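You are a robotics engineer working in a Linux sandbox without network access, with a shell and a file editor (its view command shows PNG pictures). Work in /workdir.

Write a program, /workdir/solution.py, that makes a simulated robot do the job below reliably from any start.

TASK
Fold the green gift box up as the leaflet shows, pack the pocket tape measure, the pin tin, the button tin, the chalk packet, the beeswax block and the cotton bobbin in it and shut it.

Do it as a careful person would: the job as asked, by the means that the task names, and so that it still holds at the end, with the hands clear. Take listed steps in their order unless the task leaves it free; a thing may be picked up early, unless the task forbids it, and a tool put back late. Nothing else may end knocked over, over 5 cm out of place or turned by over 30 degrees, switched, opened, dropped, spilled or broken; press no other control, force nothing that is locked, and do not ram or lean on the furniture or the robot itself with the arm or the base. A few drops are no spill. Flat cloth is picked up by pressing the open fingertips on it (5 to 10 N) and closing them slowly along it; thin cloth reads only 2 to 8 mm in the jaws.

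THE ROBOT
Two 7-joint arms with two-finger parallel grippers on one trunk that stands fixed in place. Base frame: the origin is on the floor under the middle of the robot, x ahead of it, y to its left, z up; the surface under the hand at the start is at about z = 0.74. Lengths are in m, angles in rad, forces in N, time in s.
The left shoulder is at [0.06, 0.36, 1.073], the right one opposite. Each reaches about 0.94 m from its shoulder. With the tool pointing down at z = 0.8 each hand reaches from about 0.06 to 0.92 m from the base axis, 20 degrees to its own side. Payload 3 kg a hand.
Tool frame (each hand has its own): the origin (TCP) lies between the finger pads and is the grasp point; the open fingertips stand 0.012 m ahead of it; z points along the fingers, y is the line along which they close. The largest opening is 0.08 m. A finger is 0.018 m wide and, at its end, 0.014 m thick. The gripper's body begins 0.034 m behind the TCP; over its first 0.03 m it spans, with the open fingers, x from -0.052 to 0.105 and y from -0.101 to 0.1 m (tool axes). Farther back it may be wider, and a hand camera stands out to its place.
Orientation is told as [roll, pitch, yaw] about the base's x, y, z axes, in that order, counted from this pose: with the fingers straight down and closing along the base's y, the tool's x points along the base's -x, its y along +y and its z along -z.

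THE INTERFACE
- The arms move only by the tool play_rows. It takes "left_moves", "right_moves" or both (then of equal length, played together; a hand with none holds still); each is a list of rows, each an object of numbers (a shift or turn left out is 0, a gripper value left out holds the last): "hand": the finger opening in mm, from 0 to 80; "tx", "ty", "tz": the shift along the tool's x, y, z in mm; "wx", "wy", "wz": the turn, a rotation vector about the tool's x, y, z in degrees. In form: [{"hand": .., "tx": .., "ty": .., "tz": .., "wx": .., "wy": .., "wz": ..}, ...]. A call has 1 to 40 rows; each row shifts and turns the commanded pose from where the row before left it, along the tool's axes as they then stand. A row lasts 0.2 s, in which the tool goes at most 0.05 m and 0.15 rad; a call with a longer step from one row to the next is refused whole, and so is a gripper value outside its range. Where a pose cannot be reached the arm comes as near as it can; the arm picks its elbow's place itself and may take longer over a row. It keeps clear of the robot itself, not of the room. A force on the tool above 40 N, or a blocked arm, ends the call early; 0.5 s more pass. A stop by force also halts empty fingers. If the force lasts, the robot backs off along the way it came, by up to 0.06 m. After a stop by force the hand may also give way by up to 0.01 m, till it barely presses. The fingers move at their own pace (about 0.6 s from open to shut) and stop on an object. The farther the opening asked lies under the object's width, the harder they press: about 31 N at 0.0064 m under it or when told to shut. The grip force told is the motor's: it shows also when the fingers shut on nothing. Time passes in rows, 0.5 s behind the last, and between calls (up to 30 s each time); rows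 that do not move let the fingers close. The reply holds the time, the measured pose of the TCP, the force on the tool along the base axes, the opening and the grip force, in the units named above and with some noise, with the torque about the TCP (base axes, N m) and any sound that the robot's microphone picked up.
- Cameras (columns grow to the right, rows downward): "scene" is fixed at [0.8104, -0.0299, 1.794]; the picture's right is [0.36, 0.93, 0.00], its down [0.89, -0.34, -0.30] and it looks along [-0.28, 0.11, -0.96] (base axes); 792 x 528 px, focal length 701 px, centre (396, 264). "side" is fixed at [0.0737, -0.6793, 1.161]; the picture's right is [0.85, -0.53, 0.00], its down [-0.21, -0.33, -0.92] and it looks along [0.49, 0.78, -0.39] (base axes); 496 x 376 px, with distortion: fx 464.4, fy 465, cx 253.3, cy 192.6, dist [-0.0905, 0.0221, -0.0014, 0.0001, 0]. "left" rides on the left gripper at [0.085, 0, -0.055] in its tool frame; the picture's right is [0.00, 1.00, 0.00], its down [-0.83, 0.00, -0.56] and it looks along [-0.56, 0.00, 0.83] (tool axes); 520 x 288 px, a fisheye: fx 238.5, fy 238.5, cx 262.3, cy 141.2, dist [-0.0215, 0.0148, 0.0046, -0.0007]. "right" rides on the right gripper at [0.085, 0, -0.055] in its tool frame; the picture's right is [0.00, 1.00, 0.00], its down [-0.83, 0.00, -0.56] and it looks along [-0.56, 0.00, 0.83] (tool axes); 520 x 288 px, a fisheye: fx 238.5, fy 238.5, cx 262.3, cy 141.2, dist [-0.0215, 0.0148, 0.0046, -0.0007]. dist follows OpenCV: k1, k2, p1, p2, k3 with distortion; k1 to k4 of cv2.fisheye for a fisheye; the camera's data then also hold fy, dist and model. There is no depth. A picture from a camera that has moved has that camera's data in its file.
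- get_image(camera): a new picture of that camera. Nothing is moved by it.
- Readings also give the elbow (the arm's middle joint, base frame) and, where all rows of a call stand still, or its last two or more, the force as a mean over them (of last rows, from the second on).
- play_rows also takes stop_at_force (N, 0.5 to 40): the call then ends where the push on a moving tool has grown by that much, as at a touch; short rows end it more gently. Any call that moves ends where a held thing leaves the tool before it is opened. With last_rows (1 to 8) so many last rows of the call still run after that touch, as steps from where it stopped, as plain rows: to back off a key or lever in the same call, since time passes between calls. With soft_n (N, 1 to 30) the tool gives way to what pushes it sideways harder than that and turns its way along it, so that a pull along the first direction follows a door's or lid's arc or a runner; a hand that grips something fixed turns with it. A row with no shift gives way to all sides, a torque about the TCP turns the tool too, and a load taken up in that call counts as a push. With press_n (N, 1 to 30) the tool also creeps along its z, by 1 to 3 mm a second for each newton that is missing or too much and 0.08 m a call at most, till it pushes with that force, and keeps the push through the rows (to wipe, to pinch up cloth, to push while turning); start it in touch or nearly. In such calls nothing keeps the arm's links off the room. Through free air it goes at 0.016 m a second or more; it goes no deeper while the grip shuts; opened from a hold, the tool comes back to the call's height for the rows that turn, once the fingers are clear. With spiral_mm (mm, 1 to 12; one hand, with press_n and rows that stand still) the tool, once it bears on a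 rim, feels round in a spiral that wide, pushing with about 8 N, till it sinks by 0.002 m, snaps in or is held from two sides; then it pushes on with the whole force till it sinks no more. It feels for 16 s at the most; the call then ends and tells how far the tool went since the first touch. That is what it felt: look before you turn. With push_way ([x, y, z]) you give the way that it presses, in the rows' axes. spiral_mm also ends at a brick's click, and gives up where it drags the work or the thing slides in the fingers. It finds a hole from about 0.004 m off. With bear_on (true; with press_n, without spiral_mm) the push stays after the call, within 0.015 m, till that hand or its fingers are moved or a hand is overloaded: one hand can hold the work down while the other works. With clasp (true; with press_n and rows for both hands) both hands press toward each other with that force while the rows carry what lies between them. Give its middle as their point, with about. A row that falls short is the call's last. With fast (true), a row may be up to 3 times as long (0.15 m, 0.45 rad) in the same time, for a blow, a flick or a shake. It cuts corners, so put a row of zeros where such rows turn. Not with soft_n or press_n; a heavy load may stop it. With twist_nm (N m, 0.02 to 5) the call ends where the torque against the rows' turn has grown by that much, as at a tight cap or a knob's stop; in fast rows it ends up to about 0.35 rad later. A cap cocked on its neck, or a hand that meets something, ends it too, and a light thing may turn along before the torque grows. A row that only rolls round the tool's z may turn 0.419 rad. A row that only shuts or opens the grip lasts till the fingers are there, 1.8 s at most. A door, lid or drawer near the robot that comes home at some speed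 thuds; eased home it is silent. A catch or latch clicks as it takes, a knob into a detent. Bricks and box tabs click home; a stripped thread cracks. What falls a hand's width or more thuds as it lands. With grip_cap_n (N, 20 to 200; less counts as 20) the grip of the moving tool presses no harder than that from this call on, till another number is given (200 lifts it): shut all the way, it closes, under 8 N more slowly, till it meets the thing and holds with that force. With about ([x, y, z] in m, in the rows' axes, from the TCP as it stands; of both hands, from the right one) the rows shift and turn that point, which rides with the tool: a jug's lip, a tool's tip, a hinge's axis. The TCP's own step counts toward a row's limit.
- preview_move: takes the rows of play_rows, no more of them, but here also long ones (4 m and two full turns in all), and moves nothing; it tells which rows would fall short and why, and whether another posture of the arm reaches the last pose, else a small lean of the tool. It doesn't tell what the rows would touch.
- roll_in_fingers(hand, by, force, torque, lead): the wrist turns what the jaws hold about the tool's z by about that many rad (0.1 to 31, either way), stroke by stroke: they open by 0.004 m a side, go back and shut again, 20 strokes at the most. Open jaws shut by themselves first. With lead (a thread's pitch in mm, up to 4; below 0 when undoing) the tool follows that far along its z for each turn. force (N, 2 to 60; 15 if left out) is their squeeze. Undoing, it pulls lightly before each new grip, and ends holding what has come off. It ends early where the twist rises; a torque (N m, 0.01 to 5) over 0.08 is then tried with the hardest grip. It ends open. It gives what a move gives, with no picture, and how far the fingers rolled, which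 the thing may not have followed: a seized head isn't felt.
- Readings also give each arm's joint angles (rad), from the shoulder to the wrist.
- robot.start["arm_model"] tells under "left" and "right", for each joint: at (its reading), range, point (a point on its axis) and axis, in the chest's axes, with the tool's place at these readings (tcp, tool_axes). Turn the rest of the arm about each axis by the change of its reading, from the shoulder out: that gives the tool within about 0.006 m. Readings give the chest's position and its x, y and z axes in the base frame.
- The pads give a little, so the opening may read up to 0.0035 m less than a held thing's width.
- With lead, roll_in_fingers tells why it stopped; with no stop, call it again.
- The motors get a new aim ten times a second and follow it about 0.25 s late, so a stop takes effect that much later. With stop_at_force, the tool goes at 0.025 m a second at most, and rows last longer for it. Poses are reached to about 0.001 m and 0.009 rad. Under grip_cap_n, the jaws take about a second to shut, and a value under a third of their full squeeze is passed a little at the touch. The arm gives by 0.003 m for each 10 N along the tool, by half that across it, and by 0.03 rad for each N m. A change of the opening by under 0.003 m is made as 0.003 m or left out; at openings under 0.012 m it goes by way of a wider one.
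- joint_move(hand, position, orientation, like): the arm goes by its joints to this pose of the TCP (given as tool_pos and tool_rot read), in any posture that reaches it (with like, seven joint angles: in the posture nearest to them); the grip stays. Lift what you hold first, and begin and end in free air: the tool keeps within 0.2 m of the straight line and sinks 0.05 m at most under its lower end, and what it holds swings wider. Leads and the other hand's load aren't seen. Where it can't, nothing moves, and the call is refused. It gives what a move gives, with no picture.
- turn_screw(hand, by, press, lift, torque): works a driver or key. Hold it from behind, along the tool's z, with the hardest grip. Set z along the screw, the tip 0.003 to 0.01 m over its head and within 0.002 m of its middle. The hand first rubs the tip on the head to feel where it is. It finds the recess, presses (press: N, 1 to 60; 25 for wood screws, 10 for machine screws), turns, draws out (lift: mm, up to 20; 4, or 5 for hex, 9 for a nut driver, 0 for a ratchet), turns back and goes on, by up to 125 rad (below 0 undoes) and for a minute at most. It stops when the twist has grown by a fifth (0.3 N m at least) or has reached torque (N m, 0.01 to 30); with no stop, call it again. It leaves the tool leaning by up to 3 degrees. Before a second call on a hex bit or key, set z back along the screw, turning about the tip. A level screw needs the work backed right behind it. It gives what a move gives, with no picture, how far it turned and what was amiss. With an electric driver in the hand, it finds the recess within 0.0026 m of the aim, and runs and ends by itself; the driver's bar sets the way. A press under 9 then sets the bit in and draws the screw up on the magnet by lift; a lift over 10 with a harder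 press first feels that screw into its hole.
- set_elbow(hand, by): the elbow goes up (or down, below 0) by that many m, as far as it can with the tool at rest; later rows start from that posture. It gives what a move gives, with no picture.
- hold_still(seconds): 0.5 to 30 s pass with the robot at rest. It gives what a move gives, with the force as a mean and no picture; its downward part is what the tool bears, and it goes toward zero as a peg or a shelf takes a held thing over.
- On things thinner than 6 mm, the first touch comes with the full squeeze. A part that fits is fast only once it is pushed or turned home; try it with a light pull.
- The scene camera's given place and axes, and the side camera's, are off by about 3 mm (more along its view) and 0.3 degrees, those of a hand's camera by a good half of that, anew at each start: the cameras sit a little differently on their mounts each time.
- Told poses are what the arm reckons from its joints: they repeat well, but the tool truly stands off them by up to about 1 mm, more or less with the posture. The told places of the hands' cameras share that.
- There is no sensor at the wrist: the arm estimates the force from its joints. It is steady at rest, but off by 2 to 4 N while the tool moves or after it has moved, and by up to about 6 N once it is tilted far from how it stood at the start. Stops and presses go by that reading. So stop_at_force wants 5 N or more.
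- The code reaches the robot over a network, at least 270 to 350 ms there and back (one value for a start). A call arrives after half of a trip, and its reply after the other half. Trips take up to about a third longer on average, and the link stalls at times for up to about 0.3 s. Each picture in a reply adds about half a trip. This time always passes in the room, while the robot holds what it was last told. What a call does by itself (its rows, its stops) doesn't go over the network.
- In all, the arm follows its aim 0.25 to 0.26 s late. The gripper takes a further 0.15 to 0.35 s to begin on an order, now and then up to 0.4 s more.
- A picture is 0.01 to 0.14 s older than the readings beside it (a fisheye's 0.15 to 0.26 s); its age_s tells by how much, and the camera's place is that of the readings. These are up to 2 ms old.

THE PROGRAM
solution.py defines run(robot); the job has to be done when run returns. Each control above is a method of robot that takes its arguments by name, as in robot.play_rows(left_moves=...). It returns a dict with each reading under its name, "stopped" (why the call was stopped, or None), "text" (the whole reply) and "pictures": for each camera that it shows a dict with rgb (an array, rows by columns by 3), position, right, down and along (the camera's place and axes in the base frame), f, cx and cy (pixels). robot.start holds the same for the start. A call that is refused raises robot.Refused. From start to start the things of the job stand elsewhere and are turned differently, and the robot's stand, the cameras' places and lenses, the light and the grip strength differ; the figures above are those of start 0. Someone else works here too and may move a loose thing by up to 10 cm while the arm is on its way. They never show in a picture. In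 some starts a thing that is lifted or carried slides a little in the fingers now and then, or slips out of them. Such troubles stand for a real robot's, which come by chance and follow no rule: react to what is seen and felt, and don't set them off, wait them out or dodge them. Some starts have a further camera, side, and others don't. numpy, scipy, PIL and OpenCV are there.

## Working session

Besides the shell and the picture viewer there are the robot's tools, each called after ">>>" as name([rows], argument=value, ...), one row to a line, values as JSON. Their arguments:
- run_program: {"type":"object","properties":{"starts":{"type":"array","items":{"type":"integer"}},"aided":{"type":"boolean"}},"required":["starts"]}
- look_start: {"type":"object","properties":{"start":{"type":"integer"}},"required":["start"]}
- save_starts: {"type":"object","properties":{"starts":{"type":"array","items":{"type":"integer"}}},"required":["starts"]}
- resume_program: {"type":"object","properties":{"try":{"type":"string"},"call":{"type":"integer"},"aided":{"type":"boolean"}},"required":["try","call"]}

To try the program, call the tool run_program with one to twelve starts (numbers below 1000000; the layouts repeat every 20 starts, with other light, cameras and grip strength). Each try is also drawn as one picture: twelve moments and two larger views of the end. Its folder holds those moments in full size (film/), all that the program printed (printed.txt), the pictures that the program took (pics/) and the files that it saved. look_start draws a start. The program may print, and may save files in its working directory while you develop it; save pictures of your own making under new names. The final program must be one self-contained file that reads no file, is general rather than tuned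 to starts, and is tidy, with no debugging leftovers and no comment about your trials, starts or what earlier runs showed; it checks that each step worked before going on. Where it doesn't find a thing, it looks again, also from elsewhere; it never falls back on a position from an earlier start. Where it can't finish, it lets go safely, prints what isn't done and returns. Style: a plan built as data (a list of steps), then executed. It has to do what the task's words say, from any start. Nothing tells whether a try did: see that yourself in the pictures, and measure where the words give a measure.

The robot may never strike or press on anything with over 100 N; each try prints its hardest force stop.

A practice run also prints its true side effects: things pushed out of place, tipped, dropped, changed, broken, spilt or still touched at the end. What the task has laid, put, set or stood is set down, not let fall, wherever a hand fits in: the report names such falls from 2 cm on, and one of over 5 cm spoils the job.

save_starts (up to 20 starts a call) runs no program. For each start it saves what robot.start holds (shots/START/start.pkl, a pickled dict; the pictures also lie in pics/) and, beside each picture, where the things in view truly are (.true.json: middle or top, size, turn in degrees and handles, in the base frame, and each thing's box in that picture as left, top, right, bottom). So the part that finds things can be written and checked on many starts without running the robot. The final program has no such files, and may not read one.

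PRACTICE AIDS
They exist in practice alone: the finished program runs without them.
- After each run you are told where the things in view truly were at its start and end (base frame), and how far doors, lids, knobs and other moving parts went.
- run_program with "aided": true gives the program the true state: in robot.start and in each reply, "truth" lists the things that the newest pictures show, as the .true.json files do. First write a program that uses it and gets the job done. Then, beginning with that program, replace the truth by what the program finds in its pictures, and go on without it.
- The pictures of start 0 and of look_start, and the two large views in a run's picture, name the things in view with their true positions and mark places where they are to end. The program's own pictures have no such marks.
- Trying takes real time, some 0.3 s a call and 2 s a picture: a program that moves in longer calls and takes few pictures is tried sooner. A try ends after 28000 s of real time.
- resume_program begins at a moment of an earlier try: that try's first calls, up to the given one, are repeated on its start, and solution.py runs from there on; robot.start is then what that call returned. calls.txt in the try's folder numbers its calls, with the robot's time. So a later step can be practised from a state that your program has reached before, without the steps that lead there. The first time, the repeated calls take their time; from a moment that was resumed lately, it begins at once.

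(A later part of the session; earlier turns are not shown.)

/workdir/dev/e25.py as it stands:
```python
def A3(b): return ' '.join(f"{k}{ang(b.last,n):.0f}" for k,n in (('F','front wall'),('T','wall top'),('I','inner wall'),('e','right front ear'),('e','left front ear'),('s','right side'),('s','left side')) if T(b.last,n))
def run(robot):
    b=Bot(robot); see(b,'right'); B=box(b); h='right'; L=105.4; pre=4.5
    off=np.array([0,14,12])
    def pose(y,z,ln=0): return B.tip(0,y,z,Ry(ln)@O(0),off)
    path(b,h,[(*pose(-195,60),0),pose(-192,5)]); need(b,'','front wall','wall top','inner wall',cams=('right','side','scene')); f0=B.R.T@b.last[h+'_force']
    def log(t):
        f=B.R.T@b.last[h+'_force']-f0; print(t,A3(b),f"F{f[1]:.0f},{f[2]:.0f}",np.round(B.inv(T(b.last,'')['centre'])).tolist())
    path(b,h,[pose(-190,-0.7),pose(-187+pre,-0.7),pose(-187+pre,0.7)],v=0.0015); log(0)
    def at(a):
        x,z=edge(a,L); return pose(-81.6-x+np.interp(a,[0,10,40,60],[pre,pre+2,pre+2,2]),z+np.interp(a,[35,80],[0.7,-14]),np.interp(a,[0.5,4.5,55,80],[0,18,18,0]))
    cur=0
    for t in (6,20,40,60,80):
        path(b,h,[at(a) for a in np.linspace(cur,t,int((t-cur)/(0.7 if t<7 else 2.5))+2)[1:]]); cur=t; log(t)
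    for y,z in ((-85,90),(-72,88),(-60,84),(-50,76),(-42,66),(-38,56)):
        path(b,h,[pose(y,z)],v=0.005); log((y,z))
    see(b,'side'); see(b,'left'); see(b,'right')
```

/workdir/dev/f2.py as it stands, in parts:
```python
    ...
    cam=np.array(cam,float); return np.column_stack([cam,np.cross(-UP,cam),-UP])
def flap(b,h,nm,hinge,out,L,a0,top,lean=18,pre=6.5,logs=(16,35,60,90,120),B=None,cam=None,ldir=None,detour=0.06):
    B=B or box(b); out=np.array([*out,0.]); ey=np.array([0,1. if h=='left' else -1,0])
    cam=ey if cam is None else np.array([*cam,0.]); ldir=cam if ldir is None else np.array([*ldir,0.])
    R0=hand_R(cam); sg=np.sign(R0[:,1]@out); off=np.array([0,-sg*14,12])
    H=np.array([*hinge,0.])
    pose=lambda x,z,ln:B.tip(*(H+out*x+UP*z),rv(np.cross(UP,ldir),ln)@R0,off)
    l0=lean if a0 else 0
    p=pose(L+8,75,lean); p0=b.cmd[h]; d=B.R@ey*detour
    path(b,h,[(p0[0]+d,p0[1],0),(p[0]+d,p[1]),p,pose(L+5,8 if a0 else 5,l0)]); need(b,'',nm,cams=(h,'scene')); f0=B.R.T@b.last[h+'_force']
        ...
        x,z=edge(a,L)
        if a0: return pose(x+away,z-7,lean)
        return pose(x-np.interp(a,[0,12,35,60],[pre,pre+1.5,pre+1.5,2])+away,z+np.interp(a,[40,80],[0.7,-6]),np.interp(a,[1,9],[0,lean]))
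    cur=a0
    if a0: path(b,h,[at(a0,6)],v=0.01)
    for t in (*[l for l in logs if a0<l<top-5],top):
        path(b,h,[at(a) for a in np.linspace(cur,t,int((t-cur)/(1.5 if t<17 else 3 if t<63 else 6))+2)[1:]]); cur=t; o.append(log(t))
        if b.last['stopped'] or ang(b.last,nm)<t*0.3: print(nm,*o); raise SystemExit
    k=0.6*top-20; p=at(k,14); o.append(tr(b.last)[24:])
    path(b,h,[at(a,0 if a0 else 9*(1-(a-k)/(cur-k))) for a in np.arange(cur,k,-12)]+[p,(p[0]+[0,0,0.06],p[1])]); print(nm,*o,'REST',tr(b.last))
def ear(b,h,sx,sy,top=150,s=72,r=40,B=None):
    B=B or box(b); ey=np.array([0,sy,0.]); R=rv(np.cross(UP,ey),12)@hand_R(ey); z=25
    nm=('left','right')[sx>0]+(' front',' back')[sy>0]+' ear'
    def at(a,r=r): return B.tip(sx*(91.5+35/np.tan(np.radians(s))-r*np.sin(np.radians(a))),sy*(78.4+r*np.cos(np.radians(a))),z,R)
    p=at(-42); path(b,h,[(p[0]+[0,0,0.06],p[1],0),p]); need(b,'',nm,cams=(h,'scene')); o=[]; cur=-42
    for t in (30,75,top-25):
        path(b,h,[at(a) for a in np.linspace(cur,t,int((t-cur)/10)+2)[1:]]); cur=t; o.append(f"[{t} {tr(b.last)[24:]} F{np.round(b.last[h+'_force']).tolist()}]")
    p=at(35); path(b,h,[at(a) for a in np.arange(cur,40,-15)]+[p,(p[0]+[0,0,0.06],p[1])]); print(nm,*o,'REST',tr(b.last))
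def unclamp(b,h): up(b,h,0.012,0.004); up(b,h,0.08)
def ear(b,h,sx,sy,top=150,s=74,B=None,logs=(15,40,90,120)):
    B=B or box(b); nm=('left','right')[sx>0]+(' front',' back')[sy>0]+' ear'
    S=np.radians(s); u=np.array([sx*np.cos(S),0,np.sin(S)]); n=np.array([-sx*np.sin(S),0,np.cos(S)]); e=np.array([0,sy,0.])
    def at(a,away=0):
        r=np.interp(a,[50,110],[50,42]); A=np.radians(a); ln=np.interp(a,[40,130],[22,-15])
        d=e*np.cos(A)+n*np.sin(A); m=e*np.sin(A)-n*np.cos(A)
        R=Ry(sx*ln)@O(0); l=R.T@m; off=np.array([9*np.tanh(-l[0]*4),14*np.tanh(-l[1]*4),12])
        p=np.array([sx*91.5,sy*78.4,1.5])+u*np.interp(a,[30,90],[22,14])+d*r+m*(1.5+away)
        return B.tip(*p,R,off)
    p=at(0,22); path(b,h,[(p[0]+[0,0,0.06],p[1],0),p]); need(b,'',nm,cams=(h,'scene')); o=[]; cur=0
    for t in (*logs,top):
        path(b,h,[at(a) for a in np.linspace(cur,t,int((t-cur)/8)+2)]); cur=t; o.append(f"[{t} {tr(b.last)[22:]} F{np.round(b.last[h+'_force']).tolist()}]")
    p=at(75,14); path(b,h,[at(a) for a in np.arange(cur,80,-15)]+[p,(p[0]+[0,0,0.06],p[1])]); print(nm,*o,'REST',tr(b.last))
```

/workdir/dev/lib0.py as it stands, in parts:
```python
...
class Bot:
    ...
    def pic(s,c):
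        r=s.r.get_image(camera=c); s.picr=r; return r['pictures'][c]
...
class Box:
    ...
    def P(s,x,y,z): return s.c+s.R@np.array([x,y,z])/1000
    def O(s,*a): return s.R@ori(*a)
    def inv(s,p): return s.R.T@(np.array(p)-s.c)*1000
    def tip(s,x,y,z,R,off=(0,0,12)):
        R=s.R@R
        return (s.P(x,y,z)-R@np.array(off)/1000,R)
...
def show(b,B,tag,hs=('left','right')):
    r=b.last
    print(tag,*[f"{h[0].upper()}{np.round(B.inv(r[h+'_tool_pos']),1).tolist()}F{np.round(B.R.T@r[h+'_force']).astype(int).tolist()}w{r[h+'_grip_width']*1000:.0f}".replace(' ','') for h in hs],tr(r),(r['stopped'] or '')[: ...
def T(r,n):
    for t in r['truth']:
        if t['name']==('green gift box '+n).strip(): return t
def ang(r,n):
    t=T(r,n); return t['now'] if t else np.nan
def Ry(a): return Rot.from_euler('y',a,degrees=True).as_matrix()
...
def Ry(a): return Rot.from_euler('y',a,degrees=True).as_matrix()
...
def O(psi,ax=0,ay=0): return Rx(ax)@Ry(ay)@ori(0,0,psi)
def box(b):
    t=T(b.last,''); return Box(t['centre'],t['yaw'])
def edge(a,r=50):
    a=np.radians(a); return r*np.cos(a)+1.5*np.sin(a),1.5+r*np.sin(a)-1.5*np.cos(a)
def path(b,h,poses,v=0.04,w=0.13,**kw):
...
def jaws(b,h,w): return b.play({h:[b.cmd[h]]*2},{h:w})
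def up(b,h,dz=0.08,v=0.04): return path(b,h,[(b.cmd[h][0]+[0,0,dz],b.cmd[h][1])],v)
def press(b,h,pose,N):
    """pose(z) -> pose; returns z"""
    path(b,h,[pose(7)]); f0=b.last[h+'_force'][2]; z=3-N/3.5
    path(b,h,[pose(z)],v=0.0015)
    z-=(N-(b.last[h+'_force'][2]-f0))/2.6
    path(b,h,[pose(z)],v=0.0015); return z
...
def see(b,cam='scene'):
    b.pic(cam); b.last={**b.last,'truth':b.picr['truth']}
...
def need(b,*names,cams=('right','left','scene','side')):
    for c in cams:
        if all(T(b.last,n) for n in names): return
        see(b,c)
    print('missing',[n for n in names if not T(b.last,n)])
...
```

>>> resume_program(try="035_start11", call=39, aided=true)

```text
start 11: the program ran to its end; ended at 438 s after 36 calls; force stops 0; side effects: gift box lid is still touched; picture: runs/040_start11/film.png
truly, at the start (base frame, m): green gift box middle [0.501, 0.095, 0.741], turned 2.0 degrees; pocket tape measure middle [0.587, -0.342, 0.749], turned -22.0 degrees; green gift box inside top [0.501, 0.097, 0.743], turned 2.0 degrees; pin tin middle [0.53, -0.19, 0.748], turned 149.0 degrees; button tin middle [0.464, -0.265, 0.749], turned -102.0 degrees; chalk packet middle [0.452, -0.161, 0.748], turned 87.0 degrees; beeswax block middle [0.666, -0.098, 0.749], turned 93.0 degrees; cotton bobbin middle [0.708, -0.276, 0.749], turned 39.0 degrees; green gift box right back ear middle [0.614, 0.205, 0.741], turned to 0.0 degrees (shut 90.0, open 0.0); green gift box right side middle [0.618, 0.099, 0.741], turned to 0.0 degrees (shut 90.0, open 0.0); green gift box back wall middle [0.497, 0.202, 0.741], turned to -0.0 degrees (shut 90.0, open 0.0); green gift box right lid wing middle [0.6, 0.31, 0.741], turned to 0.0 degrees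 (shut 90.0, open 0.0); green gift box right front ear middle [0.621, -0.008, 0.741], turned to -0.0 degrees (shut 90.0, open 0.0); green gift box lid middle [0.494, 0.304, 0.741], turned to 0.0 degrees (shut 90.0, open 0.0); green gift box front wall middle [0.504, -0.011, 0.741], turned to -0.0 degrees (shut 90.0, open 0.0); green gift box wall top middle [0.505, -0.04, 0.741], turned to -0.0 degrees (shut 90.0, open 0.0)
truly, at the end (base frame, m): green gift box middle [0.504, 0.096, 0.742], turned 2.0 degrees; pocket tape measure middle [0.587, -0.342, 0.749], turned -22.0 degrees; green gift box inside top [0.504, 0.098, 0.743], turned 2.0 degrees; pin tin middle [0.53, -0.19, 0.748], turned 149.0 degrees; button tin middle [0.464, -0.265, 0.749], turned -102.0 degrees; chalk packet middle [0.452, -0.161, 0.748], turned 87.0 degrees; beeswax block middle [0.666, -0.098, 0.749], turned 93.0 degrees; cotton bobbin middle [0.708, -0.276, 0.749], turned 39.0 degrees; green gift box back wall middle [0.5, 0.203, 0.741], turned to -0.0 degrees (shut 90.0, open 0.0); green gift box right side middle [0.598, 0.099, 0.767], turned to 83.5 degrees (shut 90.0, open 0.0); green gift box lid middle [0.496, 0.304, 0.741], turned to 0.0 degrees (shut 90.0, open 0.0); green gift box right back ear middle [0.595, 0.206, 0.766], turned to -1.1 degrees (shut 90.0, open 0.0); green gift box left back ear middle [0.4, 0.198, 0.765], turned to -0.9 degrees (shut 90.0, open 0.0); green gift box right front ear middle [0.603, -0.008, 0.766], turned to -1.1 degrees (shut 90.0, open 0.0); green gift box right lid wing middle [0.602, 0.311, 0.742], turned to 0.2 degrees (shut 90.0, open 0.0); green gift box left lid wing middle [0.39, 0.303, 0.742], turned to 0.2 degrees (shut 90.0, open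 0.0)
truly, parts that move: green gift box right back ear turns from 90 (shut) to 0 (open) degrees: 0 at the start, -8.5 to 0 on the way, -1.1 at the end; green gift box right side turns from 90 (shut) to 0 (open) degrees: 0 at the start, 0 to 140.1 on the way, 83.5 at the end; green gift box back wall turns from 90 (shut) to 0 (open) degrees: -0 at the start, -0 to -0 on the way, -0 at the end; green gift box right lid wing turns from 90 (shut) to 0 (open) degrees: 0 at the start, 0 to 0.2 on the way, 0.2 at the end; green gift box right front ear turns from 90 (shut) to 0 (open) degrees: -0 at the start, -8.2 to -0 on the way, -1.1 at the end; green gift box lid turns from 90 (shut) to 0 (open) degrees: 0 at the start, 0 to 0 on the way, 0 at the end; green gift box front wall turns from 90 (shut) to 0 (open) degrees: -0 at the start, -0 to -0 on the way, -0 at the end; green gift box wall top turns from 90 (shut) to 0 (open) degrees: -0 at the start, -0 to -0 on the way, -0 at the end
71 -1 -1 nan -0 F[-1.0, 2.0, 0.0]
146 2 1 139 -6 -6 nan -0 F[3.0, 0.0, 8.0] -> 80 -1 -1 nan -0 F[-1.0, 1.0, -0.0]
146 4 1 139 -7 -7 nan -0 F[2.0, -1.0, 6.0] -> 82 -1 -1 nan -0 F[-2.0, 1.0, -0.0]
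146 8 1 140 -7 -7 nan -0 F[4.0, -1.0, 3.0] -> 83 -1 -1 nan -0 F[-0.0, 0.0, -1.0]
146 16 1 139 -7 -7 nan -0 F[4.0, -1.0, 4.0] -> 83 -1 -1 nan -0 F[-1.0, 1.0, 1.0]
146 30 1 140 -8 -8 nan -0 F[4.0, 1.0, 3.0] -> 83 -1 -1 nan -0 F[1.0, -0.0, -1.0]
146 30 2 140 -7 -7 nan -0 F[7.0, -1.0, 3.0] -> 83 -1 -1 nan -0 F[-0.0, 1.0, 0.0]
146 30 4 140 -8 -8 nan -0 F[6.0, -1.0, 4.0] -> 84 -1 -1 nan -0 F[-2.0, -2.0, 0.0]
84 -1 -1 nan -0 F[-0.0, -2.0, 1.0]
```

```bash
cd /workdir; python3 - <<'EOF'
s=open('dev/f2.py').read()
s=s.replace("    k=0.6*top-20; p=at(k,14)","    if hold: b.last=b.r.hold_still(seconds=hold)\n    k=0.6*top-20; p=at(k,14)").replace("detour=0.06):","detour=0.06,hold=0):")
s=s.replace("    p=at(75,14); path(b,h,[at(a) for a in np.arange(cur,80,-15)]","    b.last=b.r.hold_still(seconds=4)\n    p=at(75,14); path(b,h,[at(a) for a in np.arange(cur,80,-15)]")
s+='''
def A3(b): return ' '.join(f"{k}{ang(b.last,n):.0f}" for k,n in (('F','front wall'),('T','wall top'),('I','inner wall'),('e','right front ear'),('e','left front ear'),('s','right side'),('s','left side')) if T(b.last,n))
def snd(b): return [l[:120] for l in b.last['text'].split('\\n') if 'sound' in l or 'click' in l or 'heard' in l]
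def front(b,B,h='right',L=105.4,pre=4.5):
    def pose(y,z,ln=0,w=0): return (*B.tip(0,y,z,Ry(ln)@O(0),(0,14+w/2,12)),w)
    path(b,h,[pose(-195,90),pose(-192,5)]); need(b,'','front wall','wall top','inner wall',cams=('right','side','scene')); f0=B.R.T@b.last[h+'_force']
    def log(t):
        f=B.R.T@b.last[h+'_force']-f0; print(t,A3(b),f"F{f[1]:.0f},{f[2]:.0f} w{b.last[h+'_grip_width']*1000:.1f} g{b.last[h+'_grasp_force']:.0f}",np.round(B.inv(T(b.last,'')['centre'])).tolist(),*snd(b))
    path(b,h,[pose(-190,-0.7),pose(-187+pre,-0.7),pose(-187+pre,0.7)],v=0.0015)
    def at(a):
        x,z=edge(a,L); return pose(-81.6-x+np.interp(a,[0,10,40,60],[pre,pre+2,pre+2,2]),z+np.interp(a,[35,80],[0.7,-14]),np.interp(a,[0.5,4.5,55,80],[0,18,18,0]))
    cur=0
    for t in (6,40,80):
        path(b,h,[at(a) for a in np.linspace(cur,t,int((t-cur)/(0.7 if t<7 else 2.5))+2)[1:]]); cur=t
    log(t); W=50
    path(b,h,[pose(-98,91,0,W)],v=0.01)
    for y,z in ((-72,88),(-50,78),(-36,66),(-26,56)):
        path(b,h,[pose(y,z,0,W)],v=0.005); log((y,z))
    for y,z,w in ((-26,46,50),(-30,38,42),(-38,30,33),(-46,24,25),(-53,20,18),(-57,20,14),(-59,20,11),(-60,20,8)):
        path(b,h,[pose(y,z,0,w)],v=0.003); log((y,z,w))
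    b.last=b.r.hold_still(seconds=3); log('hold')
    jaws(b,h,40); log('open'); up(b,h,0.1); log('up')
'''
open('dev/f2.py','w').write(s)
EOF
cat > dev/e27.py <<'EOF'
def run(robot):
    b=Bot(robot); see(b,'right'); B=box(b)
    flap(b,'right','right side',(91.5,0),(1,0),50,65,146,hold=6,logs=())
    flap(b,'right','left side',(-91.5,0),(-1,0),50,65,147,hold=6,logs=())
    path(b,'right',[(B.P(-50,-150,130),O(0))])
    ear(b,'right',-1,-1,top=140,s=83,logs=()); ear(b,'right',1,-1,top=140,s=83,logs=())
    front(b,box(b))
    see(b,'right'); show(b,B,'end')
EOF
cat dev/lib0.py dev/f2.py dev/e27.py > solution.py
```

```text
(no output)
```

>>> resume_program(try="035_start11", call=39, aided=true)

```text
start 11: the program ran to its end; ended at 205 s after 42 calls; force stops 2, the hardest at 46 N; side effects: gift box lid is still touched; picture: runs/041_start11/film.png
truly, at the start (base frame, m): green gift box middle [0.501, 0.095, 0.741], turned 2.0 degrees; pocket tape measure middle [0.587, -0.342, 0.749], turned -22.0 degrees; green gift box inside top [0.501, 0.097, 0.743], turned 2.0 degrees; pin tin middle [0.53, -0.19, 0.748], turned 149.0 degrees; button tin middle [0.464, -0.265, 0.749], turned -102.0 degrees; chalk packet middle [0.452, -0.161, 0.748], turned 87.0 degrees; beeswax block middle [0.666, -0.098, 0.749], turned 93.0 degrees; cotton bobbin middle [0.708, -0.276, 0.749], turned 39.0 degrees; green gift box right back ear middle [0.614, 0.205, 0.741], turned to 0.0 degrees (shut 90.0, open 0.0); green gift box right side middle [0.618, 0.099, 0.741], turned to 0.0 degrees (shut 90.0, open 0.0); green gift box back wall middle [0.497, 0.202, 0.741], turned to -0.0 degrees (shut 90.0, open 0.0); green gift box right lid wing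 middle [0.6, 0.31, 0.741], turned to 0.0 degrees (shut 90.0, open 0.0); green gift box right front ear middle [0.621, -0.008, 0.741], turned to -0.0 degrees (shut 90.0, open 0.0); green gift box lid middle [0.494, 0.304, 0.741], turned to 0.0 degrees (shut 90.0, open 0.0); green gift box front wall middle [0.504, -0.011, 0.741], turned to -0.0 degrees (shut 90.0, open 0.0); green gift box wall top middle [0.505, -0.04, 0.741], turned to -0.0 degrees (shut 90.0, open 0.0)
truly, at the end (base frame, m): green gift box middle [0.507, 0.093, 0.742], turned 3.0 degrees; pocket tape measure middle [0.587, -0.342, 0.749], turned -22.0 degrees; green gift box inside top [0.507, 0.095, 0.743], turned 3.0 degrees; pin tin middle [0.53, -0.19, 0.748], turned 149.0 degrees; button tin middle [0.464, -0.265, 0.749], turned -102.0 degrees; chalk packet middle [0.452, -0.161, 0.748], turned 87.0 degrees; beeswax block middle [0.666, -0.098, 0.749], turned 93.0 degrees; cotton bobbin middle [0.708, -0.276, 0.749], turned 39.0 degrees; green gift box back wall middle [0.502, 0.2, 0.742], turned to -0.0 degrees (shut 90.0, open 0.0); green gift box lid middle [0.497, 0.301, 0.741], turned to 0.0 degrees (shut 90.0, open 0.0); green gift box inner wall middle [0.511, 0.004, 0.802], turned to 38.5 degrees (shut 90.0, open 0.0); green gift box wall top middle [0.512, -0.017, 0.785], turned to 55.1 degrees (shut 90.0, open 0.0); green gift box right back ear middle [0.597, 0.204, 0.766], turned to -1.0 degrees (shut 90.0, open 0.0); green gift box left back ear middle [0.407, 0.195, 0.766], turned to -0.9 degrees (shut 90.0, open 0.0); green gift box front wall middle [0.511, -0.004, 0.762], turned to 53.3 degrees (shut 90.0, open 0.0); green gift box right front ear middle [0.577, 0.014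, 0.77], turned to 81.8 degrees (shut 90.0, open 0.0)
truly, parts that move: green gift box right back ear turns from 90 (shut) to 0 (open) degrees: 0 at the start, -5.4 to 0 on the way, -1 at the end; green gift box right side turns from 90 (shut) to 0 (open) degrees: 0 at the start, 0 to 138.2 on the way, 83.8 at the end; green gift box back wall turns from 90 (shut) to 0 (open) degrees: -0 at the start, -0 to 0.5 on the way, -0 at the end; green gift box right lid wing turns from 90 (shut) to 0 (open) degrees: 0 at the start, 0 to 0.1 on the way, 0.1 at the end; green gift box right front ear turns from 90 (shut) to 0 (open) degrees: -0 at the start, -5.3 to 141.4 on the way, 81.8 at the end; green gift box lid turns from 90 (shut) to 0 (open) degrees: 0 at the start, 0 to 0 on the way, 0 at the end; green gift box front wall turns from 90 (shut) to 0 (open) degrees: -0 at the start, -0 to 95.9 on the way, 53.3 at the end; green gift box wall top turns from 90 (shut) to 0 (open) degrees: -0 at the start, -0 to 97.8 on the way, 55.1 at the end
right side [146 a137 z32 F5,4 b0,0,2] =138 RBE=-5 RFE=-5 REST box[505, 96, 742]y2t0 RS=82
left side [147 a139 z30 F6,1 b-1,0,3] =142 LBE=-13 LFE=-12 REST box[506, 96, 742]y3t0 LS=84
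left front ear [140 LFE=139 LS=87 F[0.0, 0.0, -2.0]] REST box[507, 97, 742]y3t0 LFE=80
right front ear [140 RFE=141 RS=85 F[-1.0, -0.0, 1.0]] REST box[507, 97, 742]y3t0 RFE=82
80 F64 T23 I9 e82 e83 F-0,1 w0.0 g16 [0.0, 1.0, 2.0]
(-72, 88) F87 T18 I5 e89 e89 F-0,1 w49.7 g0 [0.0, 1.0, 2.0]
(-50, 78) F94 T32 I12 e109 e112 F-3,3 w49.0 g0 [0.0, 1.0, 1.0]
(-36, 66) F95 T57 I11 e120 e123 F-3,1 w49.0 g0 [0.0, 1.0, 1.0]
(-26, 56) F96 T56 I17 e123 e124 F-21,16 w45.4 g0 [0.0, 1.0, 1.0]
!! ['stopped in row 4 (right hand): the force on the tool passed its limit at 42 N (the readings are from after the stop); the commanded pose is now the measured one']
(-26, 46, 50) F92 T59 I16 e116 e116 F2,8 w47.9 g1 [1.0, 7.0, 1.0]
!! ['stopped in row 9 (right hand): the force on the tool passed its limit at 46 N (the readings are from after the stop); the commanded pose is now the measured one']
(-30, 38, 42) F92 T60 I22 e106 e106 F-1,6 w42.1 g0 [3.0, 10.0, 1.0]
(-38, 30, 33) F88 T97 I40 e90 e90 F2,6 w33.5 g1 [0.0, 2.0, 1.0]
(-46, 24, 25) F90 T98 I52 e90 e90 F3,5 w25.6 g2 [-0.0, -2.0, 1.0]
(-53, 20, 18) F89 T96 I62 e90 e90 F4,10 w20.9 g9 [-0.0, -1.0, 1.0]
(-57, 20, 14) F89 T96 I64 e90 e90 F3,9 w20.2 g21 [-0.0, -3.0, 1.0]
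(-59, 20, 11) F89 T95 I64 e90 e90 F5,9 w20.2 g20 [-0.0, -3.0, 1.0]
(-60, 20, 8) F89 T95 I65 e90 e90 F4,9 w20.2 g20 [-0.0, -3.0, 1.0]
hold F89 T94 I66 e90 e90 F4,9 w19.8 g19 [-0.0, -3.0, 1.0]
open F88 T86 I60 e89 e89 F2,2 w40.0 g0 [-0.0, -2.0, 2.0]
up F53 T55 I38 e83 F-1,-1 w39.6 g0 [-0.0, -4.0, 2.0]
end L[1.4,150.0,17.4]F[-1,0,3]w80 R[2.5,-76.9,129.8]F[0,-1,-1]w40 box[507, 93, 742]y3t0 IW=38 WT=55 FW=53 RFE=82
```

```bash
cd /workdir; tail -26 runs/041_start11/calls.txt | tr '\n' ';'; python3 - <<'EOF'
s=open('dev/f2.py').read()
i=s.index("    log(t); W=50")
s=s[:i]+'''    W=46
    path(b,h,[pose(-98,94,0,W)],v=0.01)
    for y,z in ((-72,94),(-55,87),(-41,76),(-33,64),(-36,57)):
        path(b,h,[pose(y,z,0,W)],v=0.005); log((y,z))
    for y,z,w in ((-38,46,40),(-42,37,33),(-49,30,25),(-53,30,20),(-56,33,16),(-58,35,12),(-59.5,35,8)):
        path(b,h,[pose(y,z,0,w)],v=0.002); log((y,z,w))
        if b.last['stopped']: return
    b.last=b.r.hold_still(seconds=3); log('hold')
    jaws(b,h,40); log('open'); up(b,h,0.1); log('up')
'''
s=s.replace("np.interp(a,[35,80],[0.7,-14])","np.interp(a,[35,80],[0.7,-11])")
open('dev/f2.py','w').write(s)
EOF
cat > dev/e27.py <<'EOF'
def run(robot):
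    b=Bot(robot); see(b,'right'); B=box(b)
    front(b,box(b))
    see(b,'right'); show(b,B,'end')
EOF
cat dev/lib0.py dev/f2.py dev/e27.py > solution.py
```

```text
56 147.8 s play_rows;57 152.4 s play_rows;58 157.2 s hold_still;59 159.6 s play_rows;60 161.6 s play_rows;61 164.8 s play_rows;62 167.5 s play_rows;63 171.1 s play_rows;64 175.3 s play_rows;65 176.7 s play_rows;66 178.7 s play_rows;67 180.5 s play_rows;68 182.1 s play_rows;69 183.5 s play_rows;70 185.2 s play_rows;71 187.8 s play_rows;72 190.6 s play_rows;73 192.0 s play_rows;74 193.7 s play_rows;75 195.3 s play_rows;76 196.3 s play_rows;77 197.3 s play_rows;78 201.1 s hold_still;79 203.1 s play_rows;80 204.5 s play_rows;81 204.8 s get_image;
```

>>> resume_program(try="041_start11", call=59, aided=true)

```text
start 11: the program ran to its end; ended at 205 s after 23 calls; force stops 0; side effects: gift box lid is still touched; picture: runs/042_start11/film.png
truly, at the start (base frame, m): green gift box middle [0.501, 0.095, 0.741], turned 2.0 degrees; pocket tape measure middle [0.587, -0.342, 0.749], turned -22.0 degrees; green gift box inside top [0.501, 0.097, 0.743], turned 2.0 degrees; pin tin middle [0.53, -0.19, 0.748], turned 149.0 degrees; button tin middle [0.464, -0.265, 0.749], turned -102.0 degrees; chalk packet middle [0.452, -0.161, 0.748], turned 87.0 degrees; beeswax block middle [0.666, -0.098, 0.749], turned 93.0 degrees; cotton bobbin middle [0.708, -0.276, 0.749], turned 39.0 degrees; green gift box right back ear middle [0.614, 0.205, 0.741], turned to 0.0 degrees (shut 90.0, open 0.0); green gift box right side middle [0.618, 0.099, 0.741], turned to 0.0 degrees (shut 90.0, open 0.0); green gift box back wall middle [0.497, 0.202, 0.741], turned to -0.0 degrees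 (shut 90.0, open 0.0); green gift box right lid wing middle [0.6, 0.31, 0.741], turned to 0.0 degrees (shut 90.0, open 0.0); green gift box right front ear middle [0.621, -0.008, 0.741], turned to -0.0 degrees (shut 90.0, open 0.0); green gift box lid middle [0.494, 0.304, 0.741], turned to 0.0 degrees (shut 90.0, open 0.0); green gift box front wall middle [0.504, -0.011, 0.741], turned to -0.0 degrees (shut 90.0, open 0.0); green gift box wall top middle [0.505, -0.04, 0.741], turned to -0.0 degrees (shut 90.0, open 0.0)
truly, at the end (base frame, m): green gift box middle [0.506, 0.097, 0.742], turned 3.0 degrees; pocket tape measure middle [0.587, -0.342, 0.749], turned -22.0 degrees; green gift box inside top [0.506, 0.099, 0.743], turned 3.0 degrees; pin tin middle [0.53, -0.19, 0.748], turned 149.0 degrees; button tin middle [0.464, -0.265, 0.749], turned -102.0 degrees; chalk packet middle [0.452, -0.161, 0.748], turned 87.0 degrees; beeswax block middle [0.666, -0.098, 0.749], turned 93.0 degrees; cotton bobbin middle [0.708, -0.276, 0.749], turned 39.0 degrees; green gift box back wall middle [0.501, 0.204, 0.742], turned to -0.1 degrees (shut 90.0, open 0.0); green gift box lid middle [0.497, 0.305, 0.741], turned to 0.1 degrees (shut 90.0, open 0.0); green gift box inner wall middle [0.511, 0.008, 0.802], turned to 36.6 degrees (shut 90.0, open 0.0); green gift box right back ear middle [0.597, 0.208, 0.766], turned to -1.0 degrees (shut 90.0, open 0.0); green gift box left back ear middle [0.407, 0.199, 0.766], turned to -0.9 degrees (shut 90.0, open 0.0); green gift box wall top middle [0.512, -0.013, 0.785], turned to 55.6 degrees (shut 90.0, open 0.0); green gift box right lid wing middle [0.603, 0.313, 0.742], turned to 0.1 degrees (shut 90.0, open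 0.0); green gift box left lid wing middle [0.39, 0.304, 0.742], turned to 0.1 degrees (shut 90.0, open 0.0)
truly, parts that move: green gift box right back ear turns from 90 (shut) to 0 (open) degrees: 0 at the start, -5.4 to 0 on the way, -1 at the end; green gift box right side turns from 90 (shut) to 0 (open) degrees: 0 at the start, 0 to 138.2 on the way, 83.8 at the end; green gift box back wall turns from 90 (shut) to 0 (open) degrees: -0 at the start, -0.9 to 0.6 on the way, -0.1 at the end; green gift box right lid wing turns from 90 (shut) to 0 (open) degrees: 0 at the start, 0 to 0.1 on the way, 0.1 at the end; green gift box right front ear turns from 90 (shut) to 0 (open) degrees: -0 at the start, -5.3 to 141.4 on the way, 89.4 at the end; green gift box lid turns from 90 (shut) to 0 (open) degrees: 0 at the start, 0 to 0.7 on the way, 0.1 at the end; green gift box front wall turns from 90 (shut) to 0 (open) degrees: -0 at the start, -0 to 94.6 on the way, 86.7 at the end; green gift box wall top turns from 90 (shut) to 0 (open) degrees: -0 at the start, -0 to 97.5 on the way, 55.6 at the end
(-72, 94) F91 T7 I6 e92 F-2,0 w46.1 g0 [0.0, 1.0, 2.0]
(-55, 87) F94 T18 I13 e107 e110 F-3,3 w45.7 g0 [0.0, 1.0, 2.0]
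(-41, 76) F94 T40 I13 e110 e115 F-3,1 w45.7 g0 [0.0, 1.0, 2.0]
(-33, 64) F94 T55 I15 e114 e117 F-10,5 w44.6 g0 [0.0, 1.0, 1.0]
(-36, 57) F95 T56 I17 e120 e117 F-2,9 w46.1 g0 [0.0, 1.0, 1.0]
(-38, 46, 40) F93 T59 I26 e118 e116 F1,18 w40.3 g1 [0.0, 1.0, 1.0]
(-42, 37, 33) F88 T97 I24 e90 e90 F-1,5 w33.5 g0 [0.0, 1.0, 1.0]
(-49, 30, 25) F88 T98 I42 e90 e90 F3,9 w25.9 g1 [0.0, 1.0, 2.0]
(-53, 30, 20) F88 T97 I48 e90 e90 F3,8 w22.0 g6 [0.0, 0.0, 2.0]
(-56, 33, 16) F89 T97 I58 e90 e90 F4,2 w17.6 g3 [0.0, 0.0, 2.0]
(-58, 35, 12) F89 T95 I65 e90 e90 F3,1 w15.5 g11 [-1.0, 0.0, 2.0]
(-59.5, 35, 8) F89 T95 I65 e90 e90 F1,1 w15.1 g21 [-1.0, 0.0, 2.0]
hold F89 T95 I65 e90 e90 F3,1 w15.1 g22 [-1.0, 0.0, 2.0]
open F87 T83 I48 e89 e89 F-0,2 w40.0 g1 [-1.0, 0.0, 2.0]
up T56 I37 F-0,1 w40.0 g0 [-1.0, 0.0, 2.0]
end L[1.2,146.4,16.9]F[0,3,25]w80 R[0.5,-77.0,148.0]F[1,0,1]w40 box[506, 97, 742]y3t0 IW=37 WT=56
```

```bash
cd /workdir; tail -14 runs/042_start11/calls.txt | tr '\n' ';'; cat > dev/e28.py <<'EOF'
def run(robot):
    b=Bot(robot); see(b,'right'); B=box(b); h='right'
    def pose(y,z,w): return (*B.tip(0,y,z,O(0),(0,14+w/2,12)),w)
    def log(t):
        f=B.R.T@b.last[h+'_force']; print(t,A3(b),f"F{f[1]:.0f},{f[2]:.0f} w{b.last[h+'_grip_width']*1000:.1f} g{b.last[h+'_grasp_force']:.0f}",np.round(B.inv(T(b.last,'')['centre'])).tolist(),*snd(b))
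    for y,z,w in ((-47,22,27),(-46,14,28),(-48,12,26),(-52,13,21),(-56,14,16),(-60,15,8),(-64,15,0),(-64,18,0),(-64,21,0),(-64,24,0)):
        path(b,h,[pose(y,z,w)],v=0.002); log((y,z,w))
        if (y,z)==(-64,15): b.pic('left'); b.pic('right')
        if b.last['stopped']: return
    b.last=b.r.hold_still(seconds=3); log('hold')
    jaws(b,h,40); log('open'); up(b,h,0.1); log('up')
EOF
cat dev/lib0.py dev/f2.py dev/e28.py > solution.py
```

```text
69 182.3 s play_rows;70 183.8 s play_rows;71 185.0 s play_rows;72 187.0 s play_rows;73 189.0 s play_rows;74 190.6 s play_rows;75 192.1 s play_rows;76 193.8 s play_rows;77 195.6 s play_rows;78 196.8 s play_rows;79 200.6 s hold_still;80 202.9 s play_rows;81 204.3 s play_rows;82 204.6 s get_image;
```

>>> resume_program(try="042_start11", call=74, aided=true)

```text
start 11: the program ran to its end; ended at 214 s after 16 calls; force stops 0; side effects: gift box lid is still touched; picture: runs/043_start11/film.png
truly, at the start (base frame, m): green gift box middle [0.501, 0.095, 0.741], turned 2.0 degrees; pocket tape measure middle [0.587, -0.342, 0.749], turned -22.0 degrees; green gift box inside top [0.501, 0.097, 0.743], turned 2.0 degrees; pin tin middle [0.53, -0.19, 0.748], turned 149.0 degrees; button tin middle [0.464, -0.265, 0.749], turned -102.0 degrees; chalk packet middle [0.452, -0.161, 0.748], turned 87.0 degrees; beeswax block middle [0.666, -0.098, 0.749], turned 93.0 degrees; cotton bobbin middle [0.708, -0.276, 0.749], turned 39.0 degrees; green gift box right back ear middle [0.614, 0.205, 0.741], turned to 0.0 degrees (shut 90.0, open 0.0); green gift box right side middle [0.618, 0.099, 0.741], turned to 0.0 degrees (shut 90.0, open 0.0); green gift box back wall middle [0.497, 0.202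, 0.741], turned to -0.0 degrees (shut 90.0, open 0.0); green gift box right lid wing middle [0.6, 0.31, 0.741], turned to 0.0 degrees (shut 90.0, open 0.0); green gift box right front ear middle [0.621, -0.008, 0.741], turned to -0.0 degrees (shut 90.0, open 0.0); green gift box lid middle [0.494, 0.304, 0.741], turned to 0.0 degrees (shut 90.0, open 0.0); green gift box front wall middle [0.504, -0.011, 0.741], turned to -0.0 degrees (shut 90.0, open 0.0); green gift box wall top middle [0.505, -0.04, 0.741], turned to -0.0 degrees (shut 90.0, open 0.0)
truly, at the end (base frame, m): green gift box middle [0.506, 0.096, 0.742], turned 3.0 degrees; pocket tape measure middle [0.587, -0.342, 0.749], turned -22.0 degrees; green gift box inside top [0.506, 0.098, 0.743], turned 3.0 degrees; pin tin middle [0.53, -0.19, 0.748], turned 149.0 degrees; button tin middle [0.464, -0.265, 0.749], turned -102.0 degrees; chalk packet middle [0.452, -0.161, 0.748], turned 87.0 degrees; beeswax block middle [0.666, -0.098, 0.749], turned 93.0 degrees; cotton bobbin middle [0.708, -0.276, 0.749], turned 39.0 degrees; green gift box back wall middle [0.501, 0.203, 0.742], turned to -0.9 degrees (shut 90.0, open 0.0); green gift box lid middle [0.497, 0.304, 0.741], turned to 0.7 degrees (shut 90.0, open 0.0); green gift box wall top middle [0.51, 0.017, 0.793], turned to 73.9 degrees (shut 90.0, open 0.0); green gift box right back ear middle [0.594, 0.206, 0.767], turned to -1.0 degrees (shut 90.0, open 0.0); green gift box left back ear middle [0.409, 0.198, 0.767], turned to -0.9 degrees (shut 90.0, open 0.0); green gift box inner wall middle [0.51, 0.021, 0.769], turned to 104.9 degrees (shut 90.0, open 0.0); green gift box front wall middle [0.51, 0.014, 0.767], turned to 89.7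 degrees (shut 90.0, open 0.0); green gift box right front ear middle [0.573, 0.02, 0.767], turned to 89.6 degrees (shut 90.0, open 0.0)
truly, parts that move: green gift box right back ear turns from 90 (shut) to 0 (open) degrees: 0 at the start, -1 to 0 on the way, -1 at the end; green gift box right side turns from 90 (shut) to 0 (open) degrees: 0 at the start, 0 to 0 on the way, 0 at the end; green gift box back wall turns from 90 (shut) to 0 (open) degrees: -0 at the start, -1.4 to 0.2 on the way, -0.9 at the end; green gift box right lid wing turns from 90 (shut) to 0 (open) degrees: 0 at the start, 0 to 0.1 on the way, 0.1 at the end; green gift box right front ear turns from 90 (shut) to 0 (open) degrees: -0 at the start, -0 to 119.9 on the way, 89.6 at the end; green gift box lid turns from 90 (shut) to 0 (open) degrees: 0 at the start, 0 to 2.8 on the way, 0.7 at the end; green gift box front wall turns from 90 (shut) to 0 (open) degrees: -0 at the start, -0 to 94.6 on the way, 89.7 at the end; green gift box wall top turns from 90 (shut) to 0 (open) degrees: -0 at the start, -0 to 97.5 on the way, 73.9 at the end
(-47, 22, 27) F89 T97 I62 e90 e90 F3,4 w25.9 g2 [0.0, 0.0, 2.0]
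(-46, 14, 28) F89 T97 I63 e90 e90 F5,5 w28.1 g3 [-0.0, -1.0, 2.0]
(-48, 12, 26) F89 T97 I63 e90 e90 F7,8 w28.1 g2 [-0.0, -1.0, 1.0]
(-52, 13, 21) F89 T96 I64 e90 e90 F13,2 w24.5 g11 [-1.0, -2.0, 1.0]
(-56, 14, 16) F89 T84 I81 e90 e90 F9,3 w20.2 g13 [-1.0, -2.0, 1.0]
(-60, 15, 8) F89 T75 I96 e90 e90 F4,4 w16.2 g21 [-1.0, -2.0, 1.0]
(-64, 15, 0) F90 T70 I110 e90 e90 F-2,5 w9.4 g21 [-1.0, -2.0, 2.0]
(-64, 18, 0) F90 T71 I110 e90 e90 F0,-2 w9.4 g20 [-1.0, -2.0, 2.0]
(-64, 21, 0) F90 T70 I110 e90 e90 F1,-3 w9.4 g20 [-1.0, -2.0, 4.0]
(-64, 24, 0) F90 T70 I110 e90 e90 F4,-2 w9.4 g21 [-1.0, -2.0, 6.0]
hold F90 T70 I110 e90 e90 F4,-2 w9.4 g20 [-1.0, -2.0, 6.0]
open F90 T73 I106 e90 e90 F-0,-0 w40.3 g0 [-1.0, -2.0, 2.0]
up F90 T74 I105 e90 F0,0 w40.3 g0 [-1.0, -2.0, 2.0]
```

```bash
cd /workdir; tail -2 runs/043_start11/calls.txt | tr '\n' ';'; cat > dev/e29.py <<'EOF'
def run(robot):
    b=Bot(robot); see(b,'right'); B=box(b); h='right'
    def pose(z): return (*B.tip(0,-77,z,O(0)),0)
    def log(t):
        f=B.R.T@b.last[h+'_force']; print(t,A3(b),f"F{f[1]:.0f},{f[2]:.0f}",np.round(B.inv(T(b.last,'')['centre'])).tolist(),*snd(b))
    path(b,h,[pose(65)])
    for z in (55,53,51,49,47,45):
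        path(b,h,[pose(z)],v=0.002); log(z)
    print(b.last['text'][-400:],[k for k in b.last if 'left' not in k and 'right' not in k])
    b.last=b.r.hold_still(seconds=4); log('hold')
    up(b,h,0.06); log('up'); b.pic('right'); b.pic('side')
    b.last=b.r.hold_still(seconds=10); log('hold')
EOF
cat dev/lib0.py dev/f2.py dev/e29.py > solution.py
```

```text
89 212.8 s play_rows;90 214.2 s play_rows;
```

>>> resume_program(try="043_start11", call=90, aided=true)

```text
start 11: the program ran to its end; ended at 242 s after 13 calls; force stops 0; side effects: gift box lid is still touched; picture: runs/044_start11/film.png
truly, at the start (base frame, m): green gift box middle [0.501, 0.095, 0.741], turned 2.0 degrees; pocket tape measure middle [0.587, -0.342, 0.749], turned -22.0 degrees; green gift box inside top [0.501, 0.097, 0.743], turned 2.0 degrees; pin tin middle [0.53, -0.19, 0.748], turned 149.0 degrees; button tin middle [0.464, -0.265, 0.749], turned -102.0 degrees; chalk packet middle [0.452, -0.161, 0.748], turned 87.0 degrees; beeswax block middle [0.666, -0.098, 0.749], turned 93.0 degrees; cotton bobbin middle [0.708, -0.276, 0.749], turned 39.0 degrees; green gift box right back ear middle [0.614, 0.205, 0.741], turned to 0.0 degrees (shut 90.0, open 0.0); green gift box right side middle [0.618, 0.099, 0.741], turned to 0.0 degrees (shut 90.0, open 0.0); green gift box back wall middle [0.497, 0.202, 0.741], turned to -0.0 degrees (shut 90.0, open 0.0); green gift box right lid wing middle [0.6, 0.31, 0.741], turned to 0.0 degrees (shut 90.0, open 0.0); green gift box right front ear middle [0.621, -0.008, 0.741], turned to -0.0 degrees (shut 90.0, open 0.0); green gift box lid middle [0.494, 0.304, 0.741], turned to 0.0 degrees (shut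 90.0, open 0.0); green gift box front wall middle [0.504, -0.011, 0.741], turned to -0.0 degrees (shut 90.0, open 0.0); green gift box wall top middle [0.505, -0.04, 0.741], turned to -0.0 degrees (shut 90.0, open 0.0)
truly, at the end (base frame, m): green gift box middle [0.506, 0.096, 0.742], turned 3.0 degrees; pocket tape measure middle [0.587, -0.342, 0.749], turned -22.0 degrees; green gift box inside top [0.506, 0.098, 0.743], turned 3.0 degrees; pin tin middle [0.53, -0.19, 0.748], turned 149.0 degrees; button tin middle [0.464, -0.265, 0.749], turned -102.0 degrees; chalk packet middle [0.452, -0.161, 0.748], turned 87.0 degrees; beeswax block middle [0.666, -0.098, 0.749], turned 93.0 degrees; cotton bobbin middle [0.708, -0.276, 0.749], turned 39.0 degrees; green gift box back wall middle [0.501, 0.203, 0.741], turned to -0.1 degrees (shut 90.0, open 0.0); green gift box lid middle [0.497, 0.304, 0.741], turned to 0.1 degrees (shut 90.0, open 0.0); green gift box wall top middle [0.51, 0.017, 0.792], turned to 85.2 degrees (shut 90.0, open 0.0); green gift box inner wall middle [0.51, 0.021, 0.767], turned to 93.9 degrees (shut 90.0, open 0.0); green gift box front wall middle [0.51, 0.014, 0.767], turned to 89.4 degrees (shut 90.0, open 0.0); green gift box right back ear middle [0.594, 0.206, 0.766], turned to -1.0 degrees (shut 90.0, open 0.0); green gift box left back ear middle [0.409, 0.198, 0.766], turned to -0.9 degrees (shut 90.0, open 0.0); green gift box right front ear middle [0.572, 0.02, 0.767], turned to 89.6 degrees (shut 90.0, open 0.0)
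truly, parts that move: green gift box right back ear turns from 90 (shut) to 0 (open) degrees: 0 at the start, -1 to 0 on the way, -1 at the end; green gift box right side turns from 90 (shut) to 0 (open) degrees: 0 at the start, 0 to 0 on the way, 0 at the end; green gift box back wall turns from 90 (shut) to 0 (open) degrees: -0 at the start, -1.4 to 0.1 on the way, -0.1 at the end; green gift box right lid wing turns from 90 (shut) to 0 (open) degrees: 0 at the start, 0 to 0 on the way, 0 at the end; green gift box right front ear turns from 90 (shut) to 0 (open) degrees: -0 at the start, -0 to 90.8 on the way, 89.6 at the end; green gift box lid turns from 90 (shut) to 0 (open) degrees: 0 at the start, 0 to 2.8 on the way, 0.1 at the end; green gift box front wall turns from 90 (shut) to 0 (open) degrees: -0 at the start, -0 to 90.5 on the way, 89.4 at the end; green gift box wall top turns from 90 (shut) to 0 (open) degrees: -0 at the start, -0 to 97.5 on the way, 85.2 at the end
55 F90 T76 I103 e90 e90 F1,2 [0.0, 0.0, 2.0]
53 F90 T81 I98 e90 e90 F1,5 [0.0, 0.0, 2.0] heard: click, click
51 F90 T81 I98 e90 e90 F0,9 [0.0, 0.0, 2.0]
49 F90 T81 I98 e90 e90 F-0,13 [0.0, 0.0, 2.0]
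47 F90 T82 I97 e91 e91 F1,17 [0.0, 0.0, 1.0]
45 F90 T84 I95 e91 e91 F-0,20 [0.0, 0.0, 1.0]
force: [-4.7, -0.5, 20.3]
right_wrist_torque: [-0.37, 0.1, 0.16]
right_grip_width: 0.0
right_grasp_force: 16.5
right_joint angles: [0.422, 0.569, 0.269, 2.053, -0.265, 0.55, 0.822]
right_elbow: [0.267, -0.2429, 1.2959]
right joints allow a turn about the tool's z of: [2.094, -4.887]
chest position: [-0.0009, 0.0, 1.0731]
chest axes: [[1.0, 0.0, 0.0008], [0.0, 1.0, 0.0003], [-0.0008, -0.0003, 1.0]] ['stopped', 'text', 'time', 'chest position', 'chest axes', 'truth', 'pictures']
hold F90 T85 I94 e91 e91 F0,20 [0.0, 0.0, 1.0]
up F89 T85 I94 e90 F2,-1 [0.0, 0.0, 2.0]
hold F89 T85 I94 e90 F2,-1 [0.0, 0.0, 2.0]
```

```bash
cd /workdir; tail -2 runs/044_start11/calls.txt | tr '\n' ';'; cat >> dev/f2.py <<'EOF'
def hold(b,B,h,X,Y,w,N=25,lean=18,z0=0):
    s=1 if h=='left' else -1; R=O(-90*s,-lean*s)
    pose=lambda z:B.tip(X,Y,z+z0,R,(9 if lean>3 else 0,0,12))
    p=pose(120-z0); c=b.cmd[h]
    path(b,h,[(np.r_[c[0][:2],max(c[0][2],p[0][2])],c[1],w),p]); press(b,h,pose,N)
def away(b,h,B,Y=None):
    s=1 if h=='left' else -1; c=b.cmd[h]; p=B.P(0,Y or (420 if s>0 else -200),160)
    path(b,h,[(np.r_[c[0][:2],max(c[0][2],p[2])],c[1]),(p,c[1])])
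EOF
cat > dev/e30.py <<'EOF'
def run(robot):
    b=Bot(robot); see(b,'right'); B=box(b)
    hold(b,B,'right',0,-79,70,N=18,lean=22,z0=50)
    unclamp(b,'left'); path(b,'left',[(B.P(0,200,150),O(0))])
    ear(b,'left',-1,1,top=140,s=89,logs=(90,)); ear(b,'left',1,1,top=140,s=89,logs=(90,))
    path(b,'left',[(B.P(25,220,150),O(-90))])
    hold(b,box(b),'left',25,272,80,N=27); unclamp(b,'right')
    path(b,'right',[(B.P(-140,60,150),O(90))])
    flap(b,'right','left lid wing',(-87.2,198),(-1,0),41.8,0,135,lean=12,hold=5,detour=0)
    path(b,'right',[(B.P(-60,100,150),O(90))]); unclamp(b,'left'); away(b,'left',B)
    hold(b,box(b),'right',-20,162,70,N=28,lean=0)
    path(b,'left',[(B.P(140,330,130),O(-90))])
    flap(b,'left','right lid wing',(87.2,250),(1,0),41.8,0,135,hold=5,detour=0)
    path(b,'left',[(B.P(40,350,130),O(-90)),(B.P(40,360,130),O(0))])
    flap(b,'left','lid flap',(35,284.5),(0,1),41.5,0,55,hold=3,detour=0,cam=(-1,0),ldir=(1,0))
    unclamp(b,'right'); hold(b,box(b),'right',0,-79,70,N=18,lean=22,z0=50)
    flap(b,'left','lid flap',(0,284.5),(0,1),41.5,25,140,hold=5,detour=0,cam=(-1,0),ldir=(1,0),lean=0)
    b.pic('side')
EOF
cat dev/lib0.py dev/f2.py dev/e30.py > solution.py
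```

```text
102 230.9 s get_image;103 241.8 s hold_still;
```

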